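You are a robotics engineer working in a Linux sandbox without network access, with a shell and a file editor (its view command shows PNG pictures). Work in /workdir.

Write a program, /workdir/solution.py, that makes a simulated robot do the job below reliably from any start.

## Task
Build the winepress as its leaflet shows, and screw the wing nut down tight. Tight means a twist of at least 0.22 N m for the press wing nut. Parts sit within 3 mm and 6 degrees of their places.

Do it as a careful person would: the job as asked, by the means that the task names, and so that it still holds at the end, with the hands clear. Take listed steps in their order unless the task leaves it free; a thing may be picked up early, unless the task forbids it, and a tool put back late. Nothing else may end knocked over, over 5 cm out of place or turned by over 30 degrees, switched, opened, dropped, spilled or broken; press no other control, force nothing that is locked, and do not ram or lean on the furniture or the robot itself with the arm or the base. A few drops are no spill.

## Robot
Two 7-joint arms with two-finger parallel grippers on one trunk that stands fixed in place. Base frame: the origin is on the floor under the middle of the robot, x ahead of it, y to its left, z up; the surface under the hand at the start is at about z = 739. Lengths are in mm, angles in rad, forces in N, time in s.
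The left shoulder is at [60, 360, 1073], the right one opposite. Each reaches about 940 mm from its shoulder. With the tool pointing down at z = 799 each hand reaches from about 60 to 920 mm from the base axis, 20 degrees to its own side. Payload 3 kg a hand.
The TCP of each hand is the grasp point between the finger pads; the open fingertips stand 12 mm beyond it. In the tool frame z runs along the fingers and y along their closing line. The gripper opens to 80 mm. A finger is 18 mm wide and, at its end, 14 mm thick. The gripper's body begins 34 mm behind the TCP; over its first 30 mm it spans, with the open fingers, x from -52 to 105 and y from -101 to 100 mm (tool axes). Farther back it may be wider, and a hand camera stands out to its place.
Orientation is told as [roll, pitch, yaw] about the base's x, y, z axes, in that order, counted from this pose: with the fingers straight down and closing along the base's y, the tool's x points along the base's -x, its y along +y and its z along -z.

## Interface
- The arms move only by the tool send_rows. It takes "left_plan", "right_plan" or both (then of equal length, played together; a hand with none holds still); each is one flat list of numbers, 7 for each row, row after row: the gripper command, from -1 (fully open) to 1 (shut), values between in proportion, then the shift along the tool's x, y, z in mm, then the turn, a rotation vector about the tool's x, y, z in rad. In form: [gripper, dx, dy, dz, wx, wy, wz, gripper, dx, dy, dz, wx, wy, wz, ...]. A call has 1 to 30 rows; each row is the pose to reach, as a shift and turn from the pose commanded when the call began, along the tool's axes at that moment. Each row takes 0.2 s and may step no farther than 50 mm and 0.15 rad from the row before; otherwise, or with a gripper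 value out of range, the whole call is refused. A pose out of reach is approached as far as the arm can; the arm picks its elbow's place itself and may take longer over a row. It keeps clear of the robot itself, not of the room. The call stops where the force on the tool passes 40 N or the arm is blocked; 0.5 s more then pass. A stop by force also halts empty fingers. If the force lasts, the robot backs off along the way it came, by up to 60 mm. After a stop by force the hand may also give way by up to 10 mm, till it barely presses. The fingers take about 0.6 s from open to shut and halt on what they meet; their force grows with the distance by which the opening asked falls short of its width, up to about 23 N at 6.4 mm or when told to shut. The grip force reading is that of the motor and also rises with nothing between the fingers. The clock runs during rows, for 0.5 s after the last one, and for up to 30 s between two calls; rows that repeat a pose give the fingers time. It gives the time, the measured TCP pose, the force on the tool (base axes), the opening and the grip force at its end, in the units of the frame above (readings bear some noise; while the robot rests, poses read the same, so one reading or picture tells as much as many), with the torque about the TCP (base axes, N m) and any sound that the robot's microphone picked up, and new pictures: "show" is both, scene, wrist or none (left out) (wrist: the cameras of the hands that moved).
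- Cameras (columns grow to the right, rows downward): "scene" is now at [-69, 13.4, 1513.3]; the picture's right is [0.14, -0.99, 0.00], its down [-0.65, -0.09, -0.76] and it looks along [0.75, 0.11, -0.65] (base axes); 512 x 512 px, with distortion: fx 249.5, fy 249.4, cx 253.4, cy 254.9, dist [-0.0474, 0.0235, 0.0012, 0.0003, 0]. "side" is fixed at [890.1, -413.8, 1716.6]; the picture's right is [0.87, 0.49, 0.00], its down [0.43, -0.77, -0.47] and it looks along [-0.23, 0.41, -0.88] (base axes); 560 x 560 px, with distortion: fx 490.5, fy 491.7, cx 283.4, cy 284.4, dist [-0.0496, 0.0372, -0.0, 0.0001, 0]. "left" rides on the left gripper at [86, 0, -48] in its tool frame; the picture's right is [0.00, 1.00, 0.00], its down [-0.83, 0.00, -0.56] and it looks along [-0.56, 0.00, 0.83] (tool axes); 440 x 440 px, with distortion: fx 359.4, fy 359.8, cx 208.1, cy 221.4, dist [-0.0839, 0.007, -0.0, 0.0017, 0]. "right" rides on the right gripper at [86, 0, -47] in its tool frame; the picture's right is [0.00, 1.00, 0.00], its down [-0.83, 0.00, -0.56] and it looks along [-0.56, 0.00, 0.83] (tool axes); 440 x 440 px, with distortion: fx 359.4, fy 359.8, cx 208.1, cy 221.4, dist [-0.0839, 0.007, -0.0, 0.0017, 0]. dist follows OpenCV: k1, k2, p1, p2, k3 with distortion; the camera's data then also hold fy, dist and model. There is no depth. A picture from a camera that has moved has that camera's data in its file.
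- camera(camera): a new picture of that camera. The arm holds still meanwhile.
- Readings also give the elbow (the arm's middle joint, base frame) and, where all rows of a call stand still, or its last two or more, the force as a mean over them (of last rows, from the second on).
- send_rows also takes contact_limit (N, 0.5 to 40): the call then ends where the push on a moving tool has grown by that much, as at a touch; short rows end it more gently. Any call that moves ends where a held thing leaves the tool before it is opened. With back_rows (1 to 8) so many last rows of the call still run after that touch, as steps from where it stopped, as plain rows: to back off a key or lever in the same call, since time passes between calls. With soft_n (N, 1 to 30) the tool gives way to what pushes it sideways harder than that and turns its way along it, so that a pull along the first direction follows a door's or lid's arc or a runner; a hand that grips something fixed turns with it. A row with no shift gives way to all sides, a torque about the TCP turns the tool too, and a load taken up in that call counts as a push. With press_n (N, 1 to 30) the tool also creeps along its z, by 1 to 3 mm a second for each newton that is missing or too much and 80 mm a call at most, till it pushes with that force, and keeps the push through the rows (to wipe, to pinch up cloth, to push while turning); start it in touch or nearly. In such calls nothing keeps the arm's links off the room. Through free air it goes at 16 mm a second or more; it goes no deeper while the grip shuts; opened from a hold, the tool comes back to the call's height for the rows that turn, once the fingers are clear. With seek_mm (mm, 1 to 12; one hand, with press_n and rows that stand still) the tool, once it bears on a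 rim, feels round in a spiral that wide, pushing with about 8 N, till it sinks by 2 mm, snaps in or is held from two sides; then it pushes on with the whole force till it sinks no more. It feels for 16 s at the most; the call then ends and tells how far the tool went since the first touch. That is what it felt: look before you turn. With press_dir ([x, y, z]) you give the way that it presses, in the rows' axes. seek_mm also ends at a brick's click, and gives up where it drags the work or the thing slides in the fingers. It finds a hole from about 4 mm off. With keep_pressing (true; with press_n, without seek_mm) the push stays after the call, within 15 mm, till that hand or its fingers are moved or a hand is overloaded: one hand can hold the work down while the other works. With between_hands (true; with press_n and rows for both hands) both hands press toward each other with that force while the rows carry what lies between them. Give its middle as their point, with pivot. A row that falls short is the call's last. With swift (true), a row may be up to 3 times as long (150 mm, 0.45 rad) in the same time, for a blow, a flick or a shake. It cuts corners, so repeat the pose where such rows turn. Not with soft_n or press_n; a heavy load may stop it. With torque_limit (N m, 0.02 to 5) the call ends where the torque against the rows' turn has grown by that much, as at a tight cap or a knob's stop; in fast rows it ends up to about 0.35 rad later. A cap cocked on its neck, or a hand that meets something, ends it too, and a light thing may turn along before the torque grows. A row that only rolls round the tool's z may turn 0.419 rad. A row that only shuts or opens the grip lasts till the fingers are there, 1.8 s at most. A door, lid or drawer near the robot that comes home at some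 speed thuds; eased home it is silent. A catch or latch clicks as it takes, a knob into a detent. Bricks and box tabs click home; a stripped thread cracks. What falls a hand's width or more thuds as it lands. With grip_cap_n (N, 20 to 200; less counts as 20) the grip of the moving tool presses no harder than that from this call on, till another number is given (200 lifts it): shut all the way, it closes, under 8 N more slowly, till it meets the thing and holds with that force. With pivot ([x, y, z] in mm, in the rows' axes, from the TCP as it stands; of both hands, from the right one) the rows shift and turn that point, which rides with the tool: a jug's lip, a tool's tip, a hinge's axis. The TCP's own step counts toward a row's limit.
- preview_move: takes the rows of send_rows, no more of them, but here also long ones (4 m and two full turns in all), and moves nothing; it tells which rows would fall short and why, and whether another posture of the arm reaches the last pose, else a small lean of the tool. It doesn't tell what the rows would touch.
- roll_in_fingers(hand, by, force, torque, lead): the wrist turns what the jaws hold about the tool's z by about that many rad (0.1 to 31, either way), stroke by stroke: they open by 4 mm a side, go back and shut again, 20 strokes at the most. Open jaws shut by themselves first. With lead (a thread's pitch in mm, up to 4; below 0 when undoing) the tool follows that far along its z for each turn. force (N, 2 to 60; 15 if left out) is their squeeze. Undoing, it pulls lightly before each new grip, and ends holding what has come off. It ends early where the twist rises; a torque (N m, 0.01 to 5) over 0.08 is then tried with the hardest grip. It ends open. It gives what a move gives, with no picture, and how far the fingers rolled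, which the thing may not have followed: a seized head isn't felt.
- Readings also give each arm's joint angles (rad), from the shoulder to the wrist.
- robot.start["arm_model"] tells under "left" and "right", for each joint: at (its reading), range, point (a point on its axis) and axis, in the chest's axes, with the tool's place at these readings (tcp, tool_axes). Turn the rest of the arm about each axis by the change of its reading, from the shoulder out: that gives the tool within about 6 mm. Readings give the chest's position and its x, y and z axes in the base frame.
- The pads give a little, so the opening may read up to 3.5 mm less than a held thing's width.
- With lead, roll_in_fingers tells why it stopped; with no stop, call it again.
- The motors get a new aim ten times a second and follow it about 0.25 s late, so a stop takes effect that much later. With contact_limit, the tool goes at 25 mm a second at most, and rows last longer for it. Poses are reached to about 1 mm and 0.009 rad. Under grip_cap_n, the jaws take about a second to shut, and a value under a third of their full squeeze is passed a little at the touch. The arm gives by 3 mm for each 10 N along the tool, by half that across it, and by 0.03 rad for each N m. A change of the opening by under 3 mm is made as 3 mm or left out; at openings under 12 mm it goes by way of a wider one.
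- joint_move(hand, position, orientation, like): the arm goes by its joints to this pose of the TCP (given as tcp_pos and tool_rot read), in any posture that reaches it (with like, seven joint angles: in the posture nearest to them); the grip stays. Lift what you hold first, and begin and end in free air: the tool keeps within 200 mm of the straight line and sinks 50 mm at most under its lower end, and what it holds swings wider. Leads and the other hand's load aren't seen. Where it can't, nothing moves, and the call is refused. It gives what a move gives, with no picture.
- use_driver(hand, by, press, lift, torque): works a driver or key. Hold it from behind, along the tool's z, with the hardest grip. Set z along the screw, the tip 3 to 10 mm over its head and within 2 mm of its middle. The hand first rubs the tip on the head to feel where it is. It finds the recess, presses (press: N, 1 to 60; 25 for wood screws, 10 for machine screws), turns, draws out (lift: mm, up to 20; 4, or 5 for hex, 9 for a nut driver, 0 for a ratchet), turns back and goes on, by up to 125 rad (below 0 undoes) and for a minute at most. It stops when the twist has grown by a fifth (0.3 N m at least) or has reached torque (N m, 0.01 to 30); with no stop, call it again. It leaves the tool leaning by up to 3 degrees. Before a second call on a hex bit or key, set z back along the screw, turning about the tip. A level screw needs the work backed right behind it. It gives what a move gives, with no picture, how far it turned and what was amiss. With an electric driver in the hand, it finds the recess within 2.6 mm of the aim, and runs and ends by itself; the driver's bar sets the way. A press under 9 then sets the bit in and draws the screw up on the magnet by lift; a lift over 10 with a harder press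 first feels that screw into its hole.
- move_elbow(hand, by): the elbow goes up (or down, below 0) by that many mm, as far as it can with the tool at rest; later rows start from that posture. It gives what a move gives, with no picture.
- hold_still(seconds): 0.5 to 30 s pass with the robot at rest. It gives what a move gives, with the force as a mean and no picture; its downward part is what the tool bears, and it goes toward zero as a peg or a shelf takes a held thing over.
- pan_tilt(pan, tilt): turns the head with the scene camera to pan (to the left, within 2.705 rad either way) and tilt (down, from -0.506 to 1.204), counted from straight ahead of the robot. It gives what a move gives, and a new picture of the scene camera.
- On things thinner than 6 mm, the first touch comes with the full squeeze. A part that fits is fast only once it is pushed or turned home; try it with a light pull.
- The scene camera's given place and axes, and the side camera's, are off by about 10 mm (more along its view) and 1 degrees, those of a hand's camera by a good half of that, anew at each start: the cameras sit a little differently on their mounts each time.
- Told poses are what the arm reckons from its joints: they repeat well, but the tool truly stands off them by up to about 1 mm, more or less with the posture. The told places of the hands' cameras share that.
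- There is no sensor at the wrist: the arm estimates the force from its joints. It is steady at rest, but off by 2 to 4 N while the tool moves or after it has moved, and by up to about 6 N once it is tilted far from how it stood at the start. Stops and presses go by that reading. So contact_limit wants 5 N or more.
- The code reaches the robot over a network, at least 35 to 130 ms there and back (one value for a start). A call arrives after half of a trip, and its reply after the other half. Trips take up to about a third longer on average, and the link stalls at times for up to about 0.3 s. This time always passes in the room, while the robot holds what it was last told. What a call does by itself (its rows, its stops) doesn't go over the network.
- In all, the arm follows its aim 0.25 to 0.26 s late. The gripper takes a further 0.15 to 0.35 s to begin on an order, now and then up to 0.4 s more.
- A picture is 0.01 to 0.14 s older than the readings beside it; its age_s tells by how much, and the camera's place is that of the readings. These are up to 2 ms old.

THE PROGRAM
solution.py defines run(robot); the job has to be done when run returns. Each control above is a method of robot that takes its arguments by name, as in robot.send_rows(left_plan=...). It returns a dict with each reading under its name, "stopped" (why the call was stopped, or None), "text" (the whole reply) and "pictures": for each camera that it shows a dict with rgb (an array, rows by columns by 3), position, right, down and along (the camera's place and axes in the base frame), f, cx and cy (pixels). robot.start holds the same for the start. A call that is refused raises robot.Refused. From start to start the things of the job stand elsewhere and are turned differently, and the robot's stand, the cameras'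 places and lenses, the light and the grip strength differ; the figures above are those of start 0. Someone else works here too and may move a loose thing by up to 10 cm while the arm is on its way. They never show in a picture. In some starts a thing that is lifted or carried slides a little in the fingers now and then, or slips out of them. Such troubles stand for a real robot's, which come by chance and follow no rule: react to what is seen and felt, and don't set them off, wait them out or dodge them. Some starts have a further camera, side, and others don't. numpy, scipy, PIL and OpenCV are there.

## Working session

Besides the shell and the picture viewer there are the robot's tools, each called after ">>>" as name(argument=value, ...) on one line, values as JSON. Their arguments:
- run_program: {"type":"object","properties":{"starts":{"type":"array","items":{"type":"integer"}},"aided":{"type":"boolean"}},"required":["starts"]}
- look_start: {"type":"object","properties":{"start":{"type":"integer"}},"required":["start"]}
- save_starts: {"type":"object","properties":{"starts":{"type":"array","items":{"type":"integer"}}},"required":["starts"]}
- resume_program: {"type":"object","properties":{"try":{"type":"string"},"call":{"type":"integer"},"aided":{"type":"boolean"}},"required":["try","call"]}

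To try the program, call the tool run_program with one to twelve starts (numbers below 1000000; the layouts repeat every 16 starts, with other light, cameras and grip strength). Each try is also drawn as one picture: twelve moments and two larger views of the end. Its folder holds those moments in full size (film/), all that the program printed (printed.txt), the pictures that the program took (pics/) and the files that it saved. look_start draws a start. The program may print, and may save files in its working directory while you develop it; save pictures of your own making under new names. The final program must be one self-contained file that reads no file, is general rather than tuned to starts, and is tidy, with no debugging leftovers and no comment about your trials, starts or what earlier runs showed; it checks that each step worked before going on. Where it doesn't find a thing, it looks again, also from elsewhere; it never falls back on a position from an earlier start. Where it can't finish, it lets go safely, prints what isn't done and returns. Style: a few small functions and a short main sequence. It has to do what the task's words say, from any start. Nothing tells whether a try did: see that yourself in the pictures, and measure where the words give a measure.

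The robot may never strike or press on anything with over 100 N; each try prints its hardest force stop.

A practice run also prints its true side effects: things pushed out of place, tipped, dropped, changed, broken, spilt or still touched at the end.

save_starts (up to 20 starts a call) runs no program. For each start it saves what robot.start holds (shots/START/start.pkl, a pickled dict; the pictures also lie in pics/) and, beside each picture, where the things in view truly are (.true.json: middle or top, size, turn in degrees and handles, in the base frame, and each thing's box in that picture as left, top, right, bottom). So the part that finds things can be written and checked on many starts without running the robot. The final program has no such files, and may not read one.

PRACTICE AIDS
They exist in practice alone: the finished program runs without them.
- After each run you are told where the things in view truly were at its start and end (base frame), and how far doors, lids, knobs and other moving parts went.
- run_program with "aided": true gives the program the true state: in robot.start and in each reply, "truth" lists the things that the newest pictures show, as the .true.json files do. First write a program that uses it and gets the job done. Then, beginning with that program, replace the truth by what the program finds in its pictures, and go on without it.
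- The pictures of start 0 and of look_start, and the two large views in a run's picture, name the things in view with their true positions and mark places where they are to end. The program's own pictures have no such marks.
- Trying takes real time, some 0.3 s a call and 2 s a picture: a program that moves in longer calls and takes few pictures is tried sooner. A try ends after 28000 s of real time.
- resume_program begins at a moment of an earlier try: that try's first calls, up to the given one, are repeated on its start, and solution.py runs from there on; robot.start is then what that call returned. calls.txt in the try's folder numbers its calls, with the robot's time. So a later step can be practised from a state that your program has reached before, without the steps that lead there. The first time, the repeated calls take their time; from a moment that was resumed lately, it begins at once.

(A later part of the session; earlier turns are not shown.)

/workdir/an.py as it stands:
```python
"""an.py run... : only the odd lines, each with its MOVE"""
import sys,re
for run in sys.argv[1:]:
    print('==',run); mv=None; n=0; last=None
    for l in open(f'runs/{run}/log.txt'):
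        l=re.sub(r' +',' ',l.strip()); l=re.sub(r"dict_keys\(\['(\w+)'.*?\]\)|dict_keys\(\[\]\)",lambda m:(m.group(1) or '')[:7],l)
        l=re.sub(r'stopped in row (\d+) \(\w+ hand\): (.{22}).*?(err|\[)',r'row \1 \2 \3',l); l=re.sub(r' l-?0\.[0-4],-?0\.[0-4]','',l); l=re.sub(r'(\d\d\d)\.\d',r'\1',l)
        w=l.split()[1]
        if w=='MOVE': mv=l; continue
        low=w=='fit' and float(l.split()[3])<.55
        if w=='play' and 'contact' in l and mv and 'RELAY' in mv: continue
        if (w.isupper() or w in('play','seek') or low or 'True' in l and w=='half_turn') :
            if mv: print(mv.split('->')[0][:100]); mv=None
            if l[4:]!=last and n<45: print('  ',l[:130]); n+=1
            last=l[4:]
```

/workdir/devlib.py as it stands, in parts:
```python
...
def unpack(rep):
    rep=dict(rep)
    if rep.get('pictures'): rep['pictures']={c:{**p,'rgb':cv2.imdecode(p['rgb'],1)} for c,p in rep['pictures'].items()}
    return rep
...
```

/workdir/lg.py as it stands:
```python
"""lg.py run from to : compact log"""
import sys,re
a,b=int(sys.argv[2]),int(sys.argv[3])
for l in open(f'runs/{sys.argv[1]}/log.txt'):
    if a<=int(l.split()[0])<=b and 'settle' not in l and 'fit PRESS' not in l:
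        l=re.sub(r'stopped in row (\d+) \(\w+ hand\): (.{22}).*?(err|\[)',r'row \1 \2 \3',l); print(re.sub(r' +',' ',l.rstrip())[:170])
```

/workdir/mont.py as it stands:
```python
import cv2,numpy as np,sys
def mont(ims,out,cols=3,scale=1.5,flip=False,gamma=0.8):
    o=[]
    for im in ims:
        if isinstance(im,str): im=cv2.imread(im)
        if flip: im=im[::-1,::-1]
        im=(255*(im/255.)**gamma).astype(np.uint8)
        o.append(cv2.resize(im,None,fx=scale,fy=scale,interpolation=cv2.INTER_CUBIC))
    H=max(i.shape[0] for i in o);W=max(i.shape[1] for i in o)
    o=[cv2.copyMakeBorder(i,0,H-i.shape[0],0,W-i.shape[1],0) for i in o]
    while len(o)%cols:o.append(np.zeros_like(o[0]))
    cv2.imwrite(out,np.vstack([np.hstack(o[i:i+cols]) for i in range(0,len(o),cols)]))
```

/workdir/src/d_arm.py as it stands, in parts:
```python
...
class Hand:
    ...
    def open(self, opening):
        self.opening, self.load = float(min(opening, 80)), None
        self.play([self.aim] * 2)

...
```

```bash
cd /workdir && python an.py 026_start34 026_start46
```

```text
== 026_start34
125 MOVE block right w20.2 tilt 0.30 [844 -352 739 y19] 
   134 fit BLOCK 0.00 (0.7 4.0 -0.1) (-0.0 -0.0 -5.0)
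   159 HUNT block 4 0.92 [757 -396 738 y20] 11
   159 RELOCATED (756 -396 753) [] []
272 MOVE block right w30 tilt 0.50 RELAY [831 -167 739 y-22] 
   291 SLIPPED row 3 the held thing left th [830 -168 793 y-112 l-140,56.3] 0.0
   315 HUNT block 4 0.00 [830 -168 252 y-22] 12
   406 HUNT block 16 0.00 [830 -168 252 y-22] 36
   430 HUNT block 4 0.90 [832 -168 738 y-22] 9
   430 RELOCATED (832 -168 753) [([831, -168, 754], -22.0, 0)] [([831, -168, 754], -22.0, 0)]
430 MOVE block right w30 tilt 0.50 RELAY [832 -168 738 y-22] 
   446 SLIPPED row 3 the held thing left th [832 -169 794 y-109 l-141,54.2] 0.0
   470 HUNT block 4 0.00 [832 -169 253 y-22 l0.1,0.9] 10
   561 HUNT block 16 0.40 [697 325 780 y105 l91.3,3.5] 32
   582 HUNT block 4 0.00 [832 -169 253 y-22 l0.1,0.9] 11
   582 EMPTY_HANDS None
== 026_start46
826 MOVE wing nut right w30 tilt 0.20 [593 -322 739 y17] 
   857 play right contact row 5 the force on the tool  err (0.3 0.5 1.3) F (-1.1 -0.9 -1.7) z 928
   866 UNWIND left (1.93 0.73 -2.31 2.55 0.56 1.19 -0.76) (-0.35 -0.48 0.06 2.59 0.03 1.04 -0.31) None
   1058 play left torque_ row 27 the torque grew by the err (-0.2 -0.3 0.9) F (3.0 -1.3 0.0) z 917
   1066 half_turn True 0.65
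   1069 EMPTY_HANDS None
```

View /workdir/runs/026_start46/film.png

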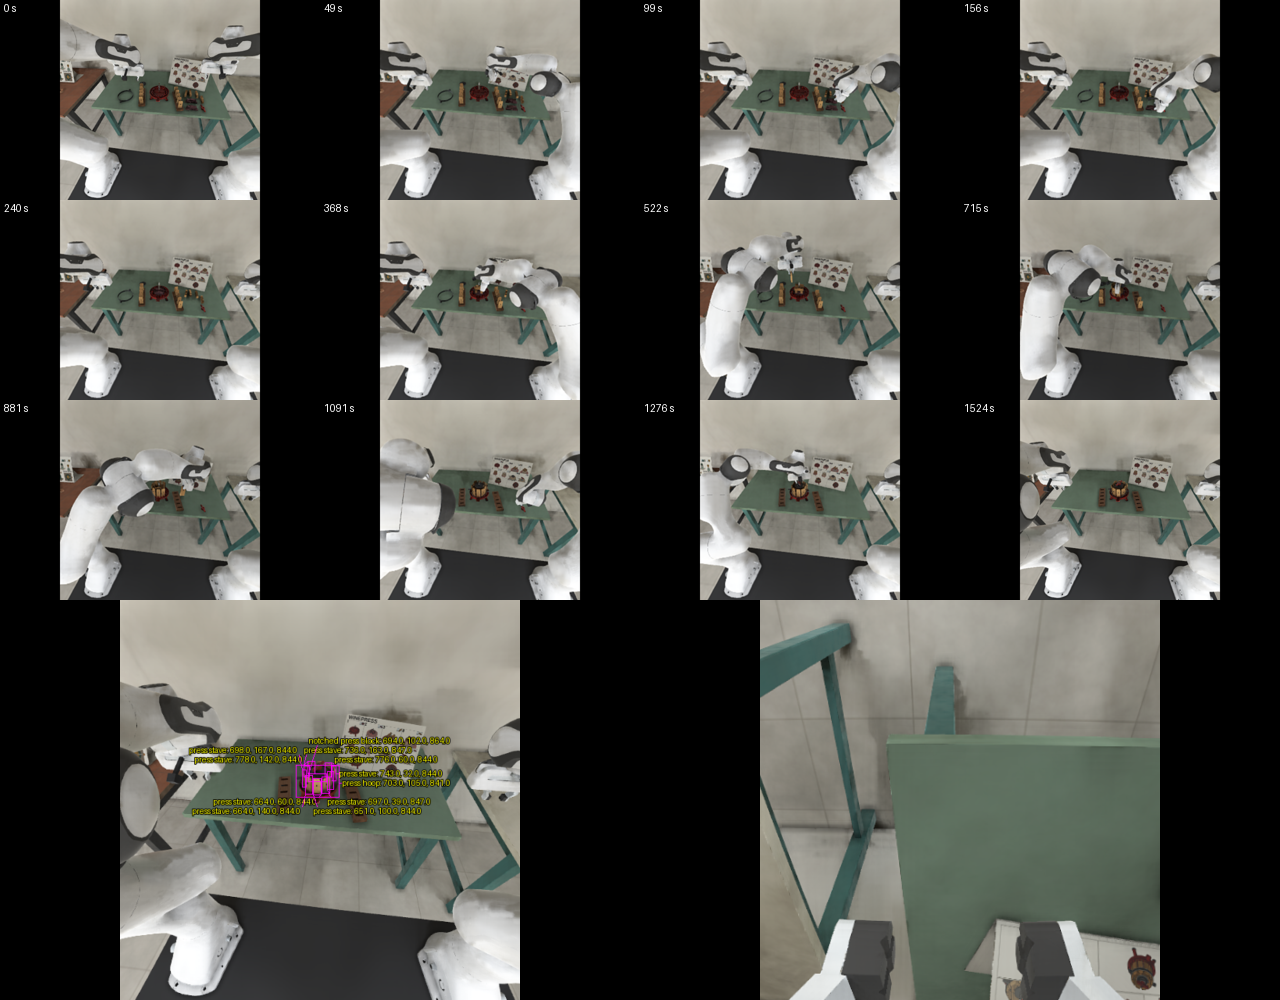

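```bash
cd /workdir && python lg.py 026_start46 740 900; cat devtools.py | head -80; ls runs/026_start46/pics | tail -40
```

```text
 748 gap 28.9 force 39.2
 757 held 0.81 (0.8 -1.3 -0.7) (-0.1 -0.5 -0.1)
 760 held 0.81 (-0.3 0.1 -0.0) (-0.1 0.0 -0.2)
 766 set_in 0.1
 771 fit HOOP 0.61 (-0.9 2.5 -0.5) (-0.2 0.6 1.9)
 771 stands [-0.9 2.5 121.5 y92 l-0.2,0.6] ([719.0, 103.0, 869.0], -89.0, 0)
 771 MOVE hoop left w12 tilt 0.00 [718.9 102.6 861.1 y92 l-0.2,0.6] -> [719.8 100.1 861.6 y90 l-0.1,-0.0]
 777 fit HOOP 0.64 (-0.1 -1.0 -0.3) (-0.0 -0.1 -0.2)
 786 gap 11.7 force 39.0
 792 fit HOOP 0.78 (-0.5 -0.8 -0.0) (-0.7 0.1 0.2)
 792 stands [-0.5 -0.8 122.0 y90 l-0.7,0.1] ([719.0, 100.0, 869.0], -90.0, 0)
 792 MOVE plate left w34 tilt 0.50 [916.1 322.7 739.0 y10 l-0.0,0.0] -> [719.8 100.2 879.6 y0 l-0.1,-0.0]
 798 fit PLATE 0.78 (-1.1 0.4 -0.0) (0.0 0.0 0.1)
 806 gap 31.4 force 38.8
 815 held 0.89 (1.5 -0.4 -0.0) (-0.1 -1.3 -0.0)
 821 set_in 0.5
 826 fit PLATE 0.85 (0.8 -0.8 0.8) (-0.1 -0.1 -0.1)
 826 stands [0.8 -0.8 140.8 y-0 l-0.1,-0.1]
 826 MOVE wing nut right w30 tilt 0.20 [593.5 -322.0 739.0 y17 l-0.0,0.0] -> [719.8 100.2 911.0 y30 l-0.1,-0.0]
 835 fit NUT 0.62 (-0.6 0.4 1.3) (-0.0 0.0 -0.1)
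 843 gap 29.7 force 39.0
 852 held 0.89 (0.0 1.2 -0.4) (0.1 -0.8 -0.0)
 857 play right dict_keys(['contact_limit']) row 5 the force on the tool err (0.3 0.5 1.3) F (-1.1 -0.9 -1.7) z 928.8
 857 set_in 0.3
 862 fit NUT 0.79 (0.9 0.7 1.5) (0.1 -0.0 0.1)
 862 stands [0.9 0.7 172.9 y30 l0.1,-0.0]
 866 UNWIND left (1.93 0.73 -2.31 2.55 0.56 1.19 -0.76) (-0.35 -0.48 0.06 2.59 0.03 1.04 -0.31) None
 871 fit NUT 0.87 (-1.9 -1.1 -0.7) (0.2 0.2 0.1)
 871 stands [-1.0 -0.4 172.2 y30 l0.2,0.1]
 881 half_turn False -0.04
 886 fit NUT 0.84 (1.5 0.6 -0.4) (-0.2 0.3 -0.1)
 886 stands [1.0 0.4 171.1 y-164 l-0.1,0.3]
 896 half_turn False 0.04
import pickle,glob,time,json,sys,os
import numpy as np, cv2
exec(''.join(open(f).read() for f in sorted(glob.glob('/workdir/src/*.py'))))
from devlib import *
from mont import mont
np.set_printoptions(precision=3,suppress=True,linewidth=170)
def load_views(run):
    st,calls,marks=pickle.load(open(f'{run}/rec.pkl','rb'))
    class R: start=unpack(st)
    H={s:Hand(R,s) for s in SIDES}; out=[]
    for i,(name,kw,rep) in enumerate(calls):
        if isinstance(rep,tuple): continue
        rep=unpack(rep)
        for h in H.values(): h.reading.update(rep)
        if name=='camera':
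            p=rep['pictures'][kw['camera']]; v=View(p,H[kw['camera']]); v.rgb=p['rgb']; v.call=i+1; out.append(v)
    return H,out
def draw(v,items,scale=2,crop=None,gamma=.7):
    im=cv2.resize((255*(v.rgb[:,:,::-1]/255.)**gamma).astype(np.uint8),None,fx=scale,fy=scale,interpolation=cv2.INTER_CUBIC); pts=[np.zeros((0,2))]
    for s,T in items:
        k=v.visible(s,T,[o for o in items if o[1] is not T])
        uv=(v.pixels(apply(T,s.points[k]))+.5)*scale-.5; pts.append(uv)
        for p in uv: cv2.circle(im,tuple(np.round(p*8).astype(int)),5,(255,255,0),-1,cv2.LINE_AA,3)
    if crop:
        P=np.vstack(pts); c=P.mean(0).astype(int) if len(P) else np.array([0,0]); c=np.clip(c,crop//2,len(im)-crop//2); im=im[c[1]-crop//2:c[1]+crop//2,c[0]-crop//2:c[0]+crop//2]
    return im[::-1,::-1].copy()
def show(T):
    y,l=yaw_and_lean(T[:3,:3]); return f'[{T[0,3]:.1f} {T[1,3]:.1f} {T[2,3]:.1f} yaw {np.degrees(y):.1f} lean {np.degrees(l[0]):.1f},{np.degrees(l[1]):.1f}]'
def truth(s):
    th={}
    for f in glob.glob(f'/workdir/shots/{s%16}/pics/*.true.json'):
        for t in json.load(open(f))['things']: th[(t['name'],tuple(t['centre']))]=t
    return list(th.values())
def bench_at(run,call):
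    st,calls,marks=pickle.load(open(f'/workdir/runs/{run}/rec.pkl','rb'))
    class R: start=unpack(st)
    b=Bench(R); s=[m for n,m in marks if n<=call][-1]; G=globals()
    for sh,k,d in s['things']:
        t=Thing(G[sh],None,G.get(k)); t.__dict__.update(d); b.things.append(t)
    b.press=b.things[0]
    for h,d in zip(b.hands,s['hands']): h.__dict__.update(d)
    return b
def why(b,part,pose,hand,gap):
    """which thing and which box are nearest"""
    out=[]
    for t in b.things:
        if t is part: continue
        r=Room([t])
        for i,bx in enumerate(gripper_boxes(gap)):
            out.append((min(r.clearance(raised(pose,h),bx[None]) for h in (0,12,25,45,70,100)),[k for k,v in globals().items() if v is t.shape][0],i))
    c=min(out); return f'{c[0]:.1f} {c[1]} box{c[2]} reach {hand.spare_reach(pose):.0f}/{hand.spare_reach(raised(pose,LOOK_HEIGHT)):.0f} wrist {hand.wrist_turn(pose):.2f}'
def view_at(run,call):
    st,calls,marks=pickle.load(open(f'/workdir/runs/{run}/rec.pkl','rb'))
    import re
    base=int(re.findall(r'BASE=(\d+)',open(f'/workdir/runs/{run}/solution.py').read())[-1])
    b=bench_at(run,call); name,kw,rep=calls[call-base-1]; h=[h for h in b.hands if h.side==kw['camera']][0]
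    h.reading.update(calls[call-base-2][2]); p=unpack(rep)['pictures'][h.side]; v=View(p,h); v.rgb=p['rgb']; return b,v
def load_fits(keep=lambda d:True,pattern='fits/*.pkl'):
    out=[]; G=globals()
    for f in sorted(glob.glob('/workdir/'+pattern)):
        for d in pickle.load(open(f,'rb')):
            if not keep(d): continue
            class R: start={**d['reading']}
            h=Hand(R,d['side']); h.mount=d['mount']; h.table_tint=d['tint']
            p=unpack(d['png'])['pictures'][d['side']]; v=View(p,h); v.rgb=p['rgb']
            d.update(view=v,S=G[d['shape']],O=[(G[s],q) for s,q in d['others']]); out.append(d)
    return out
791_left.json
791_left.png
810_left.json
810_left.png
813_left.json
813_left.png
816_left.json
816_left.png
827_left.json
827_left.png
833_left.json
833_left.png
848_left.json
848_left.png
855_left.json
855_left.png
869_left.json
869_left.png
872_left.json
872_left.png
883_left.json
883_left.png
893_right.json
893_right.png
907_right.json
907_right.png
910_right.json
910_right.png
920_right.json
920_right.png
929_left.json
929_left.png
945_left.json
945_left.png
960_left.json
960_left.png
976_left.json
976_left.png
991_left.json
991_left.png
```

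```bash
cd /workdir && python lg.py 026_start34 265 600; python an.py 026_start29 026_start31 026_start32 026_start33 026_start38 026_start41
```

```text
 267 set_in -0.6
 272 fit BLOCK 0.91 (0.1 0.4 -0.8) (0.3 0.2 -0.0)
 272 stands [-26.0 0.4 109.2 y-90 l0.3,0.2]
 272 MOVE block right w30 tilt 0.50 RELAY [831.0 -167.8 739.0 y-22 l0.0,0.0] -> [590.0 -220.0 739.0 y0 l0.0,0.0]
 278 fit BLOCK 0.87 (0.4 0.2 -0.6) (-0.0 -0.0 -0.2)
 290 gap 28.6 force 30.5
 291 SLIPPED row 3 the held thing left th [830.6 -168.3 793.1 y-112 l-140.8,56.3] 0.0
 315 HUNT block 4 0.00 [830.6 -168.3 252.2 y-22 l0.1,0.1] 12
 406 HUNT block 16 0.00 [830.6 -168.3 252.2 y-22 l0.1,0.1] 36
 430 HUNT block 4 0.90 [832.8 -168.8 738.6 y-22 l0.2,0.2] 9
 430 RELOCATED (832.9 -168.8 753.6) [([831.0, -168.0, 754.0], -22.0, 0)] [([831.0, -168.0, 754.0], -22.0, 0)]
 430 MOVE block right w30 tilt 0.50 RELAY [832.8 -168.8 738.6 y-22 l0.2,0.2] -> [590.0 -220.0 739.0 y0 l0.0,0.0]
 437 fit BLOCK 0.91 (0.3 0.0 -0.4) (0.0 0.0 0.1)
 445 gap 28.6 force 31.0
 446 SLIPPED row 3 the held thing left th [832.9 -169.0 794.7 y-109 l-141.4,54.2] 0.0
 470 HUNT block 4 0.00 [832.0 -169.2 253.7 y-22 l0.1,0.9] 10
 561 HUNT block 16 0.40 [697.9 325.3 780.1 y105 l91.3,3.5] 32
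 582 HUNT block 4 0.00 [832.0 -169.2 253.7 y-22 l0.1,0.9] 11
 582 EMPTY_HANDS None
== 026_start29
191 MOVE block right w20.2 tilt 0.30 [775 -355 739 y161] 
   197 fit BLOCK 0.00 (-0.0 0.0 -0.0) (-0.0 -0.0 -0.0)
   221 HUNT block 4 0.89 [800 -442 738 y-23] 10
   221 RELOCATED (800 -442 753) [] []
491 MOVE stave left w10 tilt 0.15 [739 254 749 y177] 
   497 fit STAVE 0.49 (0.5 0.9 0.4) (0.0 0.0 0.0)
   521 HUNT stave 4 0.77 [739 255 748 y178] 14
   521 RELOCATED (739 254 797) [([739, 254, 798], -2.0, 0)] [([739, 254, 798], -2.0, 0)]
521 MOVE stave left w10 tilt 0.15 [739 255 748 y178] 
   527 fit STAVE 0.52 (0.6 1.3 0.4) (0.0 -0.0 -0.6)
837 MOVE wing nut right w30 tilt 0.20 [655 -374 739 y-8] 
   872 play right contact row 5 the force on the tool  err (0.3 0.1 1.2) F (2.4 0.9 -1.1) z 928
   881 UNWIND left (0.76 -0.85 -0.93 2.55 -0.68 1.26 0.27) (-0.34 -0.49 0.05 2.59 0.03 1.04 -0.31) None
   1067 play left torque_ row 28 the torque grew by the err (0.4 -0.9 1.4) F (0.0 -1.3 -1.5) z 917
   1084 half_turn True 0.81
   1087 EMPTY_HANDS None
== 026_start31
343 MOVE stave right w10 tilt 0.15 [761 -95.9 749 y179] 
   370 HELD 0.62 (1.2 -0.4 3.6) (0.0 0.3 0.2)
529 MOVE stave left w10 tilt 0.30 [679 290 749 y171] 
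   557 HELD 0.83 (4.5 1.1 3.0) (-0.1 3.2 -0.2)
727 MOVE hoop left w29 tilt 0.20 [638 460 739 y4] 
   734 fit HOOP 0.00 (0.4 -0.6 -0.1) (-0.0 -0.0 -0.0)
   758 HUNT hoop 4 0.73 [688 509 738 y-176] 15
   758 RELOCATED (688 509 746) [([690, 510, 747], 4.0, 0)] []
758 MOVE hoop left w29 tilt 0.20 [688 509 738 y-176] 
   777 SLIPPED row 4 the held thing left th [597 504 780 y92 l168,8.3] 0.0
   801 HUNT hoop 4 0.64 [688 508 738 y3] 14
   801 RELOCATED (688 508 746) [([690, 509, 747], 3.0, 0)] []
801 MOVE hoop left w29 tilt 0.20 [688 508 738 y3] 
   824 SLIPPED row 6 the held thing left th [720 8.2 973 y-180 l-0.6,168] 0.0
   848 HUNT hoop 4 0.71 [690 148 863 y8 l80.7,117] 14
   848 RELOCATED (693 146 857) [([695, 147, 858], 97.0, 38)] []
882 MOVE plate left w34 tilt 0.20 [843 449 739 y-126] 
   915 play left contact row 13 the force on the tool  err (0.8 0.1 5.7) F (0.5 1.0 -3.2) z 906
   915 NOT IN 4.7
   921 HELD 0.77 (-1.2 -0.2 4.3) (-0.1 -0.8 -0.1)
931 MOVE wing nut right w30 tilt 0.20 [588 -324 739 y-36] 
   967 play right contact row 5 the force on the tool  err (0.8 0.1 1.9) F (0.2 0.1 -0.5) z 927
   1164 play left torque_ row 14 the torque grew by the err (0.2 0.4 1.4) F (0.1 -0.4 0.9) z 917
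   1179 half_turn True 0.79
   1182 EMPTY_HANDS None
== 026_start32
345 MOVE stave right w10 tilt 0.30 [815 -91.3 749 y-176] 
   376 HELD 0.94 (2.9 0.6 3.0) (0.3 1.8 -0.4)
435 MOVE stave right w10 tilt 0.15 [765 -94.6 749 y-176] 
   463 HELD 0.85 (3.0 -1.8 4.3) (0.5 1.6 -0.1)
521 MOVE stave left w10 tilt -0.15 [715 -97.8 749 y-176] 
   548 HELD 0.67 (1.3 0.7 4.2) (-0.1 -0.2 -0.1)
564 MOVE stave left w10 tilt 0.00 [748 257 749 y180] 
   583 SLIPPED row 4 the held thing left th [747 258 860 y-0 l127,126] 0.0
   607 HUNT stave 4 0.75 [747 256 749 y-180] 14
   607 RELOCATED (747 256 798) [([747, 257, 798], 0.0, 0)] [([748, 258, 798], 0.0, 0)]
715 MOVE stave left w10 tilt 0.15 [615 -104 748 y-176] 
   751 NOT IN 2.9
   760 play left press_n None err (-0.7 1.7 2.3) F (-1.8 -4.4 8.7) z 891
   760 seek t: 1024 left_tcp_pos: [773, 58.9, 891] left_tool_rot: [-0.002, 0.147, -2.208] left_force: [-1.8, -4.4, 8.7] left_mean for
799 MOVE hoop left w12 tilt 0.00 [719 102 859 y89 l-0.3,0.5] 
   805 fit HOOP 0.51 (-0.4 -1.5 0.6) (0.0 -0.0 0.1)
823 MOVE plate left w34 tilt 0.50 [912 397 739 y158] 
   841 SLIPPED None [911 397 763 y-171 l-23.1,149] 0.0
   855 HUNT plate 2 0.81 [869 448 740 y-99 l-0.6,-0.3] 6
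   855 RELOCATED (869 448 750) [] []
855 MOVE plate left w34 tilt 0.20 [869 448 740 y-99 l-0.6,-0.3] 
   885 play left contact row 13 the force on the tool  err (-0.1 -0.7 4.3) F (-1.4 1.2 -1.6) z 906
   885 NOT IN 3.3
   897 play left contact row 13 the force on the tool  err (0.5 -0.3 4.6) F (-1.3 0.6 -2.7) z 907
   898 play left press_n row 2 it sank and bears agai err (-2.0 0.3 -4.7) F (1.3 0.5 -1.2) z 902
   898 seek t: 1227 left_tcp_pos: [718, 100, 902] left_tool_rot: [0.009, 0.199, -2.672] left_force: [1.3, 0.5, -1.2] left_mean force:
903 MOVE wing nut right w30 tilt 0.20 [639 -334 739 y-178] 
   942 play right contact row 5 the force on the tool  err (0.1 0.2 1.6) F (-1.4 -1.2 0.3) z 928
   1142 play left torque_ row 30 the torque grew by the err (0.0 0.1 0.8) F (-1.3 1.7 0.1) z 916
   1157 half_turn True 0.78
   1160 EMPTY_HANDS None
== 026_start33
160 MOVE block right w20.2 tilt 0.30 [797 -221 739 y173] 
   169 fit BLOCK 0.05 (1.3 -3.4 -0.1) (0.0 0.0 0.6)
   193 HUNT block 4 0.00 [797 -221 239 y173] 12
   284 HUNT block 16 0.79 [852 -210 739 y173] 32
   308 HUNT block 4 0.60 [852 -210 767 y78 l144,103] 11
   308 RELOCATED (852 -210 752) [([853, -209, 754], -7.0, 0)] [([853, -209, 754], -7.0, 0)]
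343 MOVE block right w20.2 tilt -0.70 RELAY [590 -220 767 y-146 l52.2,-172] 
   366 HELD 0.78 (1.5 0.6 6.6) (-0.0 -7.1 0.1)
375 MOVE block right w20.2 tilt 0.70 RELAY [606 -219 778 y179 l-0.8,-88.8] 
   403 fit BLOCK 0.54 (1.5 -0.1 0.6) (-0.2 0.2 -0.2)
403 MOVE block right w20.2 tilt 0.30 [792 -272 739 y9] 
   407 UNWIND right (1.80 0.84 -2.21 2.54 0.68 1.26 -0.85) (-0.34 -0.48 0.05 2.59 0.02 1.04 -0.31) None
489 MOVE block left w20.2 tilt 0.30 [591 -220 739 y180] 
   498 fit BLOCK 0.47 (-0.3 0.5 0.0) (-0.0 -0.0 -0.0)
   525 HUNT block 4 0.84 [592 -220 769 y-70 l-146,103] 11
   525 RELOCATED (592 -220 754) [([593, -219, 754], 180, 180)] [([593, -219, 754], 180, 180)]
558 MOVE block right w20.2 tilt 0.70 RELAY [574 -219 780 y-180 l-0.2,90.6] 
   562 UNWIND right (1.72 0.92 -2.17 2.54 0.75 1.33 -0.91) (-0.34 -0.49 0.05 2.59 0.03 1.04 -0.31) None
   593 play right contact row 6 the force on the tool  err (0.2 0.5 3.4) F (0.5 1.0 2.9) z 755
833 MOVE stave left w10 tilt 0.15 [810 252 748 y173] 
   837 UNWIND left (2.10 0.62 -2.45 2.57 0.43 1.12 -0.65) (-0.34 -0.48 0.05 2.59 0.03 1.04 -0.32) None
1172 MOVE wing nut right w30 tilt -0.20 [622 -358 739 y21] 
   1202 fit PRESS 0.49 (-2.3 -0.5 0.5) (-0.0 -0.0 0.0)
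   1208 play right contact row 5 the force on the tool  err (-0.1 0.1 0.9) F (2.6 0.6 1.6) z 927
   1414 play left torque_ row 8 the torque grew by the err (-0.6 -1.4 0.9) F (-1.1 1.2 1.6) z 916
   1418 half_turn True 0.41
   1421 EMPTY_HANDS None
== 026_start38
88 MOVE board left w20.1 tilt 0.55 [563 -233 739 y-84] 
   113 HELD 0.80 (-1.6 0.1 1.7) (-0.3 -4.0 -0.3)
   113 ASIDE
764 MOVE hoop left w12 tilt 0.00 [718 101 861 y89 l-0.1,-0.9] 
   770 fit HOOP 0.54 (1.2 -0.1 -0.0) (-0.0 -0.0 0.6)
843 MOVE wing nut right w30 tilt 0.20 [668 -371 739 y170] 
   867 play right  it fell short err (-9.2 -74.4 -24.1) F (0.6 -0.3 1.5) z 946
   867 EMPTY_HANDS Stuck('the right arm stopped on its way: it fell short')
   867 ASIDE
   876 play right contact row 6 the force on the tool  err (0.6 -0.0 5.4) F (-0.4 0.4 1.5) z 757
881 MOVE wing nut right w30 tilt 0.20 [750 -340 740 y-180] 
   885 UNWIND right (0.94 -1.04 -1.02 2.52 -0.84 1.42 0.41) (-0.34 -0.49 0.05 2.59 0.03 1.03 -0.31) None
   917 play right contact row 5 the force on the tool  err (-0.5 0.1 1.5) F (-0.1 -1.4 2.0) z 928
   1105 play left torque_ row 17 the torque grew by the err (0.1 -1.0 0.5) F (-1.0 0.7 -0.6) z 916
   1109 half_turn True 0.92
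   1112 EMPTY_HANDS None
== 026_start41
268 MOVE block left w20.2 tilt 0.30 [589 -259 738 y-0] 
   290 SLIPPED row 4 the held thing left th [562 -258 780 y-178 l-3.4,163] 0.0
   317 HUNT block 4 0.82 [589 -257 738 y1] 12
   317 RELOCATED (589 -257 753) [([590, -257, 754], 1.0, 0)] [([590, -257, 754], 1.0, 0)]
317 MOVE block left w20.2 tilt 0.30 [589 -257 738 y1] 
   354 play left contact row 4 the force on the tool  err (-0.0 0.4 0.3) F (-0.9 0.6 0.7) z 870
803 MOVE plate left w34 tilt 0.20 [846 431 739 y159] 
   822 SOUND heard: thud
   822 SLIPPED row 3 the held thing left th [806 326 935 y-111 l-155,64.9] 0.0
   846 HUNT plate 4 0.87 [822 367 740 y-118 l-0.8,-0.6] 14
   846 RELOCATED (821 367 750) [] []
846 MOVE plate left w34 tilt 0.00 [822 367 740 y-118 l-0.8,-0.6] 
   876 play left contact row 13 the force on the tool  err (0.1 -0.1 1.1) F (1.0 -0.5 -3.0) z 902
881 MOVE wing nut right w30 tilt -0.20 [755 -381 739 y19] 
   911 fit PRESS 0.50 (-0.6 -0.7 0.2) (0.0 0.0 0.1)
   914 fit PRESS 0.50 (-0.4 -1.2 -0.0) (0.0 0.0 0.1)
   917 fit PRESS 0.53 (-0.4 -1.2 -0.1) (0.0 0.0 0.1)
   1106 play left torque_ row 22 the torque grew by the err (-0.4 -0.9 1.2) F (-0.3 -0.7 -1.3) z 917
   1125 half_turn True 0.71
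   1128 EMPTY_HANDS None
```

```bash
cd /workdir && cat > tr.py <<'E'
"""tr.py run name a b : changes in the truth of a thing"""
import pickle,sys,numpy as np
run,name,a,b=sys.argv[1],sys.argv[2],int(sys.argv[3]),int(sys.argv[4])
st,calls,marks=pickle.load(open(f'runs/{run}/rec.pkl','rb')); last=None
for i,(n,kw,rep) in enumerate(calls):
    if isinstance(rep,tuple) or not a<=i+1<=b: continue
    t=[(x['centre'],x['yaw'],x['tilt']) for x in rep.get('truth') or [] if name in x['name']]
    if t and t!=last: print(i+1,n,list(kw)[:1],t); last=t
E
python tr.py 026_start46 hoop 780 1100; python lg.py 026_start46 896 1100 | grep -v stands | head -50
```

```text
780 send_rows ['left_plan'] [([719.0, 103.0, 869.0], -89.0, 0)]
786 send_rows ['left_plan'] [([719.0, 102.0, 869.0], -88.0, 0)]
787 send_rows ['left_plan'] [([719.0, 100.0, 869.0], -90.0, 0)]
800 send_rows ['left_plan'] [([724.0, 115.0, 910.0], -86.0, 34)]
801 send_rows ['left_plan'] [([722.0, 121.0, 917.0], -87.0, 41)]
802 send_rows ['left_plan'] [([687.0, 114.0, 879.0], -116.0, 50)]
803 send_rows ['left_plan'] [([704.0, 105.0, 842.0], -99.0, 29)]
804 send_rows ['left_plan'] [([704.0, 105.0, 841.0], -99.0, 30)]
821 send_rows ['left_plan'] [([704.0, 105.0, 841.0], -99.0, 29)]
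972 send_rows ['left_plan'] [([703.0, 105.0, 841.0], -99.0, 29)]
1044 send_rows ['left_plan'] [([703.0, 105.0, 841.0], -100.0, 29)]
 896 half_turn False 0.04
 901 fit NUT 0.83 (-0.0 0.7 0.1) (-0.1 0.2 -0.1)
 911 half_turn False 0.0
 916 fit NUT 0.83 (0.4 1.1 -0.4) (-0.2 0.4 -0.3)
 926 half_turn False 0.03
 931 fit NUT 0.84 (-0.1 0.3 -0.1) (0.1 0.0 -0.7)
 941 half_turn False -0.03
 946 fit NUT 0.83 (0.9 0.7 -0.4) (0.0 0.1 -0.2)
 956 half_turn False 0.05
 961 fit NUT 0.84 (-0.0 1.3 0.0) (-0.1 0.1 -0.6)
 971 half_turn False 0.03
 976 fit NUT 0.87 (0.4 1.2 -0.0) (-0.1 0.1 -0.4)
 986 half_turn False 0.02
 991 fit NUT 0.87 (0.2 0.6 -0.3) (-0.1 0.2 -0.5)
1001 half_turn False -0.13
1006 fit NUT 0.85 (1.1 1.0 0.0) (0.1 0.4 -0.0)
1016 half_turn False 0.05
1021 fit NUT 0.83 (1.4 1.2 -0.1) (-0.2 0.3 -0.1)
1028 half_turn False 0.12
1033 fit NUT 0.86 (0.7 0.7 0.3) (-0.2 0.3 -0.3)
1044 half_turn False 0.12
1049 fit NUT 0.89 (0.9 0.8 0.5) (-0.2 0.1 0.9)
1058 play left dict_keys(['torque_limit']) row 27 the torque grew by the err (-0.2 -0.3 0.9) F (3.0 -1.3 0.0) z 917.2
1066 half_turn True 0.65
1069 EMPTY_HANDS None
```

```bash
cd /workdir && cat q.py; python - <<'E'
import pickle
st,calls,marks=pickle.load(open('runs/026_start46/rec.pkl','rb'))
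for i in range(790,808):
    n,kw,r=calls[i]
    print(i+1,n,r['t'],r['left_tcp_pos'],r['left_tool_rot'],r['left_force'],r['left_elbow'],r['left_finger_gap'],r['stopped'], 'R',r['right_tcp_pos'])
print(calls[799][2]['text'][:900])
E
sed -n 790,806p runs/026_start46/calls.txt | cut -c1-150
```

```text
import pickle,sys,numpy as np
run,base,a,b=sys.argv[1],*map(int,sys.argv[2:5])
st,calls,marks=pickle.load(open(f'runs/{run}/rec.pkl','rb'))
for i in range(a,b+1):
    n,kw,r=calls[i-base-1]
    s='left' if 'left_plan' in kw else 'right'
    if n=='send_rows': print(i,len(kw[s+'_plan'])//7,'yaw %.3f'%r[s+'_tool_rot'][2],'z',r[s+'_tcp_pos'][2],'T',r[s+'_torque'],'F',r[s+'_force'],'gap',r[s+'_finger_gap'],'j7',r[s+'_joint angles'][6])
791 hold_still 1023.0 [719.6, 193.8, 931.9] [0.002, 0.002, -1.572] [1.5, -0.7, -0.5] [264.2, 206.0, 1276.0] 18.7 None R [429.6, -470.0, 1059.0]
790 1021.9 s send_rows
791 1023.0 s hold_still
792 1023.0 s camera
793 1030.2 s send_rows
794 1031.2 s send_rows
795 1034.2 s send_rows
796 1035.2 s send_rows
797 1036.3 s hold_still
798 1036.4 s camera
799 1037.9 s send_rows
800 1040.1 s send_rows
801 1041.1 s send_rows
802 1042.1 s send_rows
803 1043.1 s send_rows
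804 1044.1 s send_rows
805 1045.1 s send_rows
806 1047.8 s send_rowsTraceback (most recent call last):
  File "<stdin>", line 5, in <module>
KeyError: 't'
```

```bash
cd /workdir && python - <<'E'
import pickle
st,calls,marks=pickle.load(open('runs/026_start46/rec.pkl','rb'))
for i in range(790,808):
    n,kw,r=calls[i]
    if 't' in r: print(i+1,n[:4],r['t'],r['left_tcp_pos'],r['left_tool_rot'],r['left_force'],r['left_elbow'],r['left_finger_gap'],r['stopped'], [(x['centre'],x['tilt']) for x in r['truth'] if 'hoop' in x['name']])
print(calls[799][2]['text'][:700])
E
cat > v1.py <<'E'
import sys
from devtools import *
run=sys.argv[1]; want=list(map(int,sys.argv[2:]))
st,calls,marks=pickle.load(open(f'runs/{run}/rec.pkl','rb'))
ims=[]
for c in want:
    n,kw,r=calls[c-1]; p=list(unpack(r)['pictures'].values())[0]
    im=(255*(p['rgb'][::-1,::-1,::-1]/255.)**.7).astype(np.uint8).copy(); cv2.putText(im,str(c),(5,20),0,.6,(255,255,255),2); ims.append(im)
while len(ims)%3 and len(ims)>3: ims.append(ims[0]*0)
cv2.imwrite('o.png',np.vstack([np.hstack(ims[i:i+3]) for i in range(0,len(ims),3)]))
E
python v1.py 026_start46 792 798 812 826 871 1049
```

```text
791 hold 1023.0 [719.6, 193.8, 931.9] [0.002, 0.002, -1.572] [1.5, -0.7, -0.5] [264.2, 206.0, 1276.0] 18.7 None [([719.0, 100.0, 869.0], 0)]
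793 send 1030.2 [719.6, 193.8, 932.0] [0.002, 0.002, -1.572] [1.5, -0.7, -0.5] [264.2, 206.0, 1276.0] 47.7 None [([719.0, 100.0, 869.0], 0)]
794 send 1031.2 [719.6, 193.8, 932.0] [0.002, 0.002, -1.572] [1.3, -0.7, -0.5] [264.2, 206.0, 1276.0] 47.7 None [([719.0, 100.0, 869.0], 0)]
795 send 1034.2 [916.0, 322.7, 818.8] [0.002, 0.496, -2.969] [2.3, -0.4, 1.0] [377.9, 294.1, 1108.0] 47.7 None [([719.0, 100.0, 869.0], 0)]
796 send 1035.2 [916.2, 322.5, 818.5] [0.0, 0.496, -2.971] [1.8, -0.5, 0.7] [378.0, 294.0, 1107.0] 47.7 None [([719.0, 100.0, 869.0], 0)]
797 hold 1036.3 [916.2, 322.4, 818.5] [0.002, 0.496, -2.971] [1.8, -0.4, 0.8] [378.0, 294.0, 1107.0] 47.7 None [([719.0, 100.0, 869.0], 0)]
799 send 1037.9 [915.2, 323.0, 791.6] [0.002, 0.496, -2.971] [1.7, -0.6, 0.7] [380.3, 298.1, 1088.0] 47.7 None [([719.0, 100.0, 869.0], 0)]
800 send 1040.1 [916.9, 323.9, 771.2] [0.005, 0.503, -2.967] [1.5, -0.5, 0.2] [381.9, 304.0, 1067.1] 47.7 None [([724.0, 115.0, 910.0], 34)]
801 send 1041.1 [917.4, 324.4, 769.9] [0.005, 0.504, -2.967] [1.2, -0.3, 0.6] [382.0, 304.0, 1064.9] 47.7 None [([722.0, 121.0, 917.0], 41)]
802 send 1042.1 [913.8, 324.0, 761.8] [0.002, 0.497, -2.969] [1.4, 0.9, 1.4] [380.9, 303.1, 1064.0] 47.7 None [([687.0, 114.0, 879.0], 50)]
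803 send 1043.1 [914.8, 321.3, 761.2] [0.0, 0.495, -2.971] [2.0, 1.5, -0.1] [381.0, 303.0, 1061.9] 47.7 None [([704.0, 105.0, 842.0], 29)]
804 send 1044.1 [914.2, 322.5, 763.0] [0.002, 0.495, -2.971] [1.7, 0.2, -0.9] [381.1, 303.0, 1064.1] 47.7 None [([704.0, 105.0, 841.0], 30)]
805 send 1045.1 [915.5, 322.7, 763.0] [0.0, 0.495, -2.971] [1.2, 0.4, -0.7] [382.2, 304.1, 1062.0] 47.7 None [([704.0, 105.0, 841.0], 30)]
806 send 1047.8 [915.4, 322.6, 762.9] [-0.007, 0.503, -2.981] [0.9, 0.1, -0.1] [380.9, 303.0, 1063.0] 31.4 None [([704.0, 105.0, 841.0], 30)]
807 send 1049.9 [915.0, 322.4, 783.4] [-0.007, 0.503, -2.981] [1.9, 0.6, -3.1] [381.1, 299.1, 1082.9] 31.4 None [([704.0, 105.0, 841.0], 30)]
808 send 1052.5 [914.7, 322.3, 987.7] [-0.007, 0.503, -2.981] [0.8, -0.6, -3.4] [353.1, 290.9, 1198.9] 31.4 None [([704.0, 105.0, 841.0], 30)]
t: 1040.1
left_tcp_pos: [916.9, 323.9, 771.2]
left_tool_rot: [0.005, 0.503, -2.967]
left_force: [1.5, -0.5, 0.2]
left_torque: [0.03, 0.26, 0.08]
left_finger_gap: 47.7
left_grip_force: 0.1
left_joint angles: [0.274, 1.354, -0.405, 0.894, 0.424, 0.468, -3.028]
left_elbow: [381.9, 304.0, 1067.1]
right_tcp_pos: [429.1, -470.1, 1059.2]
right_tool_rot: [0.004, -0.004, -0.001]
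right_force: [-0.6, -0.7, -1.2]
right_torque: [0.0, 0.01, -0.06]
right_finger_gap: 26.4
right_grip_force: 0.0
right_joint angles: [0.07, -0.518, -0.34, 2.59, -0.188, 1.049, -0.133]
right_elbow: [-27.1, -394.1, 1386.1]
left joints allow a turn about the tool's z of: [0.873, -5.236]
the left forearm leant on something, up to 15
```

View /workdir/o.png

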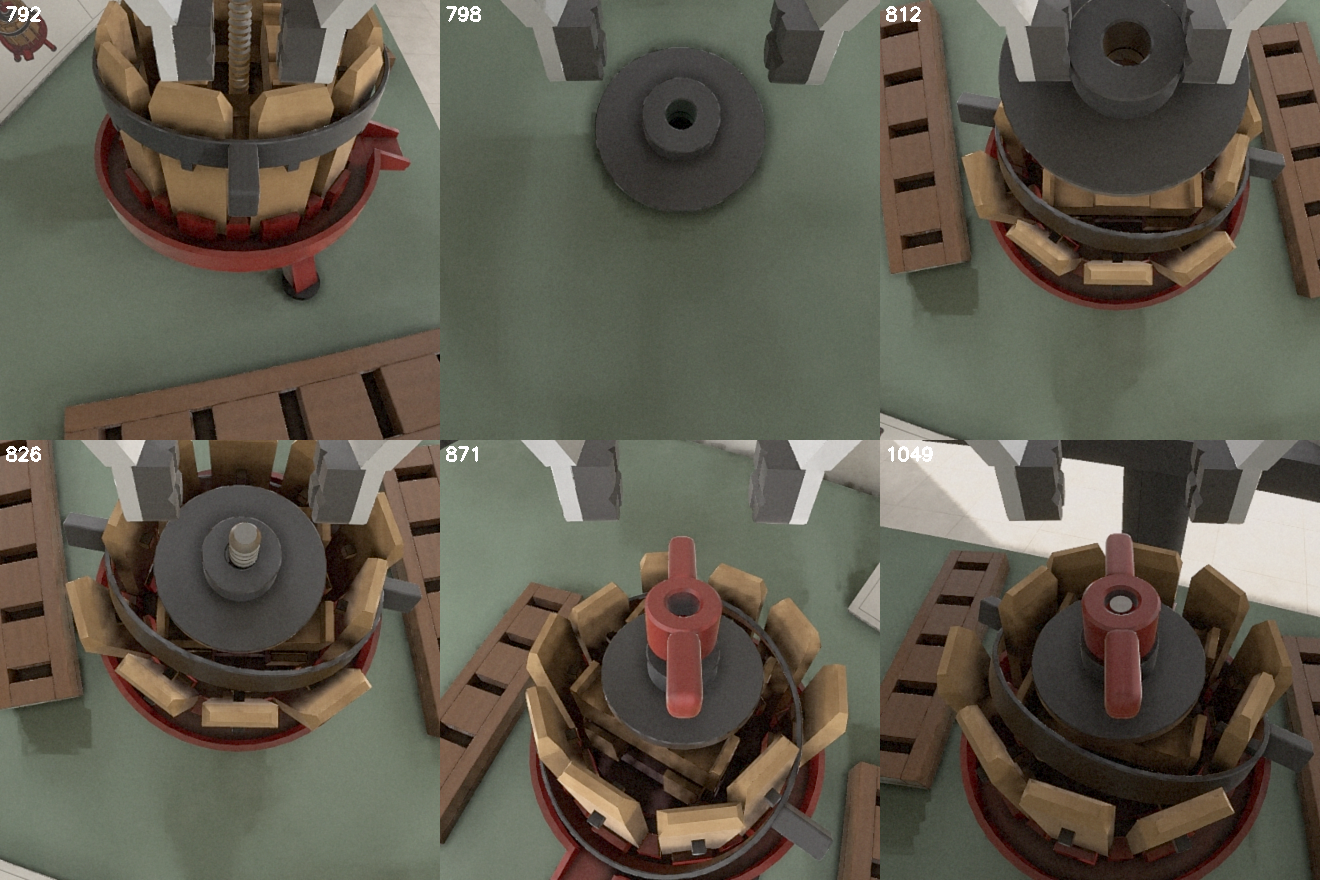

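```bash
cd /workdir && cat > ln.py <<'E'
import pickle,glob,sys,re,collections
for f in sorted(glob.glob('runs/0*/rec.pkl')):
    if len(sys.argv)>1 and not any(a in f for a in sys.argv[1:]): continue
    try: d=pickle.load(open(f,'rb'))
    except Exception as e: continue
    for i,(n,kw,r) in enumerate(d[1]):
        if isinstance(r,tuple): continue
        for l in r['text'].split('\n'):
            if re.search('leant|brush|bump|struck|knock|touch(ed|es)|elbow (hit|met)',l) and 'stopped' not in l:
                s='left' if 'left' in l else 'right'
                print(f[5:16],i+1,l[:110],r.get(s+'_tcp_pos'),r.get(s+'_tool_rot'),r.get(s+'_elbow'))
E
python ln.py | cut -c1-230 | tail -30; python tr.py 026_start34 block 285 296;python tr.py 026_start34 block 440 450; python tr.py 026_start32 block 340 1200 | cut -c1-200 | tail -12
```

```text
026_start46 800 the left forearm leant on something, up to 15 N [916.9, 323.9, 771.2] [0.005, 0.503, -2.967] [381.9, 304.0, 1067.1]
026_start46 801 the left forearm leant on something, up to 18 N [917.4, 324.4, 769.9] [0.005, 0.504, -2.967] [382.0, 304.0, 1064.9]
026_start46 802 the left forearm leant on something, up to 22 N [913.8, 324.0, 761.8] [0.002, 0.497, -2.969] [380.9, 303.1, 1064.0]
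026_start46 803 the left forearm leant on something, up to 5 N [914.8, 321.3, 761.2] [0.0, 0.495, -2.971] [381.0, 303.0, 1061.9]
285 send_rows ['right_plan'] [([830.0, -167.0, 754.0], -22.0, 0), ([719.0, 126.0, 839.0], 0.0, 0), ([720.0, 74.0, 839.0], 0.0, 0)]
290 send_rows ['right_plan'] [([831.0, -167.0, 754.0], -22.0, 0), ([719.0, 126.0, 839.0], 0.0, 0), ([720.0, 74.0, 839.0], 0.0, 0)]
291 send_rows ['right_plan'] [([831.0, -168.0, 754.0], -22.0, 0), ([719.0, 126.0, 839.0], 0.0, 0), ([720.0, 74.0, 839.0], 0.0, 0)]
440 send_rows ['right_plan'] [([832.0, -168.0, 754.0], -22.0, 0), ([719.0, 126.0, 839.0], 0.0, 0), ([720.0, 74.0, 839.0], 0.0, 0)]
445 send_rows ['right_plan'] [([834.0, -169.0, 754.0], -22.0, 0), ([719.0, 126.0, 839.0], 0.0, 0), ([720.0, 74.0, 839.0], 0.0, 0)]
446 send_rows ['right_plan'] [([832.0, -168.0, 754.0], -22.0, 0), ([719.0, 126.0, 839.0], 0.0, 0), ([720.0, 74.0, 839.0], 0.0, 0)]
711 send_rows ['left_plan'] [([748.0, 100.0, 864.0], -90.0, 0), ([697.0, 103.0, 864.0], 91.0, 1), ([723.0, 75.0, 839.0], 0.0, 0)]
712 send_rows ['left_plan'] [([748.0, 100.0, 864.0], -90.0, 0), ([697.0, 103.0, 864.0], 91.0, 0), ([723.0, 75.0, 839.0], 0.0, 0)]
752 send_rows ['left_plan'] [([748.0, 100.0, 864.0], -90.0, 0), ([697.0, 103.0, 864.0], 90.0, 0), ([722.0, 75.0, 839.0], 0.0, 0)]
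759 send_rows ['left_plan'] [([749.0, 100.0, 864.0], -90.0, 1), ([697.0, 103.0, 864.0], 91.0, 1), ([723.0, 75.0, 839.0], 0.0, 1)]
760 send_rows ['left_plan'] [([745.0, 102.0, 869.0], -91.0, 14), ([693.0, 102.0, 865.0], 84.0, 2), ([716.0, 75.0, 840.0], 0.0, 5)]
761 send_rows ['left_plan'] [([745.0, 101.0, 866.0], -93.0, 18), ([693.0, 102.0, 864.0], 85.0, 2), ([717.0, 76.0, 839.0], -1.0, 0)]
818 send_rows ['left_plan'] [([745.0, 101.0, 866.0], -93.0, 18), ([693.0, 102.0, 864.0], 85.0, 1), ([717.0, 76.0, 839.0], -1.0, 0)]
885 send_rows ['left_plan'] [([746.0, 101.0, 866.0], -93.0, 18), ([693.0, 102.0, 864.0], 85.0, 0), ([717.0, 76.0, 839.0], -1.0, 0)]
886 send_rows ['left_plan'] [([746.0, 101.0, 866.0], -93.0, 17), ([693.0, 102.0, 864.0], 85.0, 0), ([717.0, 76.0, 839.0], -1.0, 0)]
898 send_rows ['left_plan'] [([746.0, 101.0, 864.0], -94.0, 0), ([694.0, 102.0, 864.0], 86.0, 0), ([718.0, 76.0, 839.0], -1.0, 0)]
1142 send_rows ['left_plan'] [([746.0, 100.0, 864.0], -94.0, 0), ([694.0, 102.0, 864.0], 86.0, 0), ([718.0, 75.0, 839.0], -1.0, 0)]
1157 send_rows ['left_plan'] [([746.0, 100.0, 864.0], -95.0, 0), ([694.0, 102.0, 864.0], 86.0, 0), ([718.0, 75.0, 839.0], -1.0, 0)]
```

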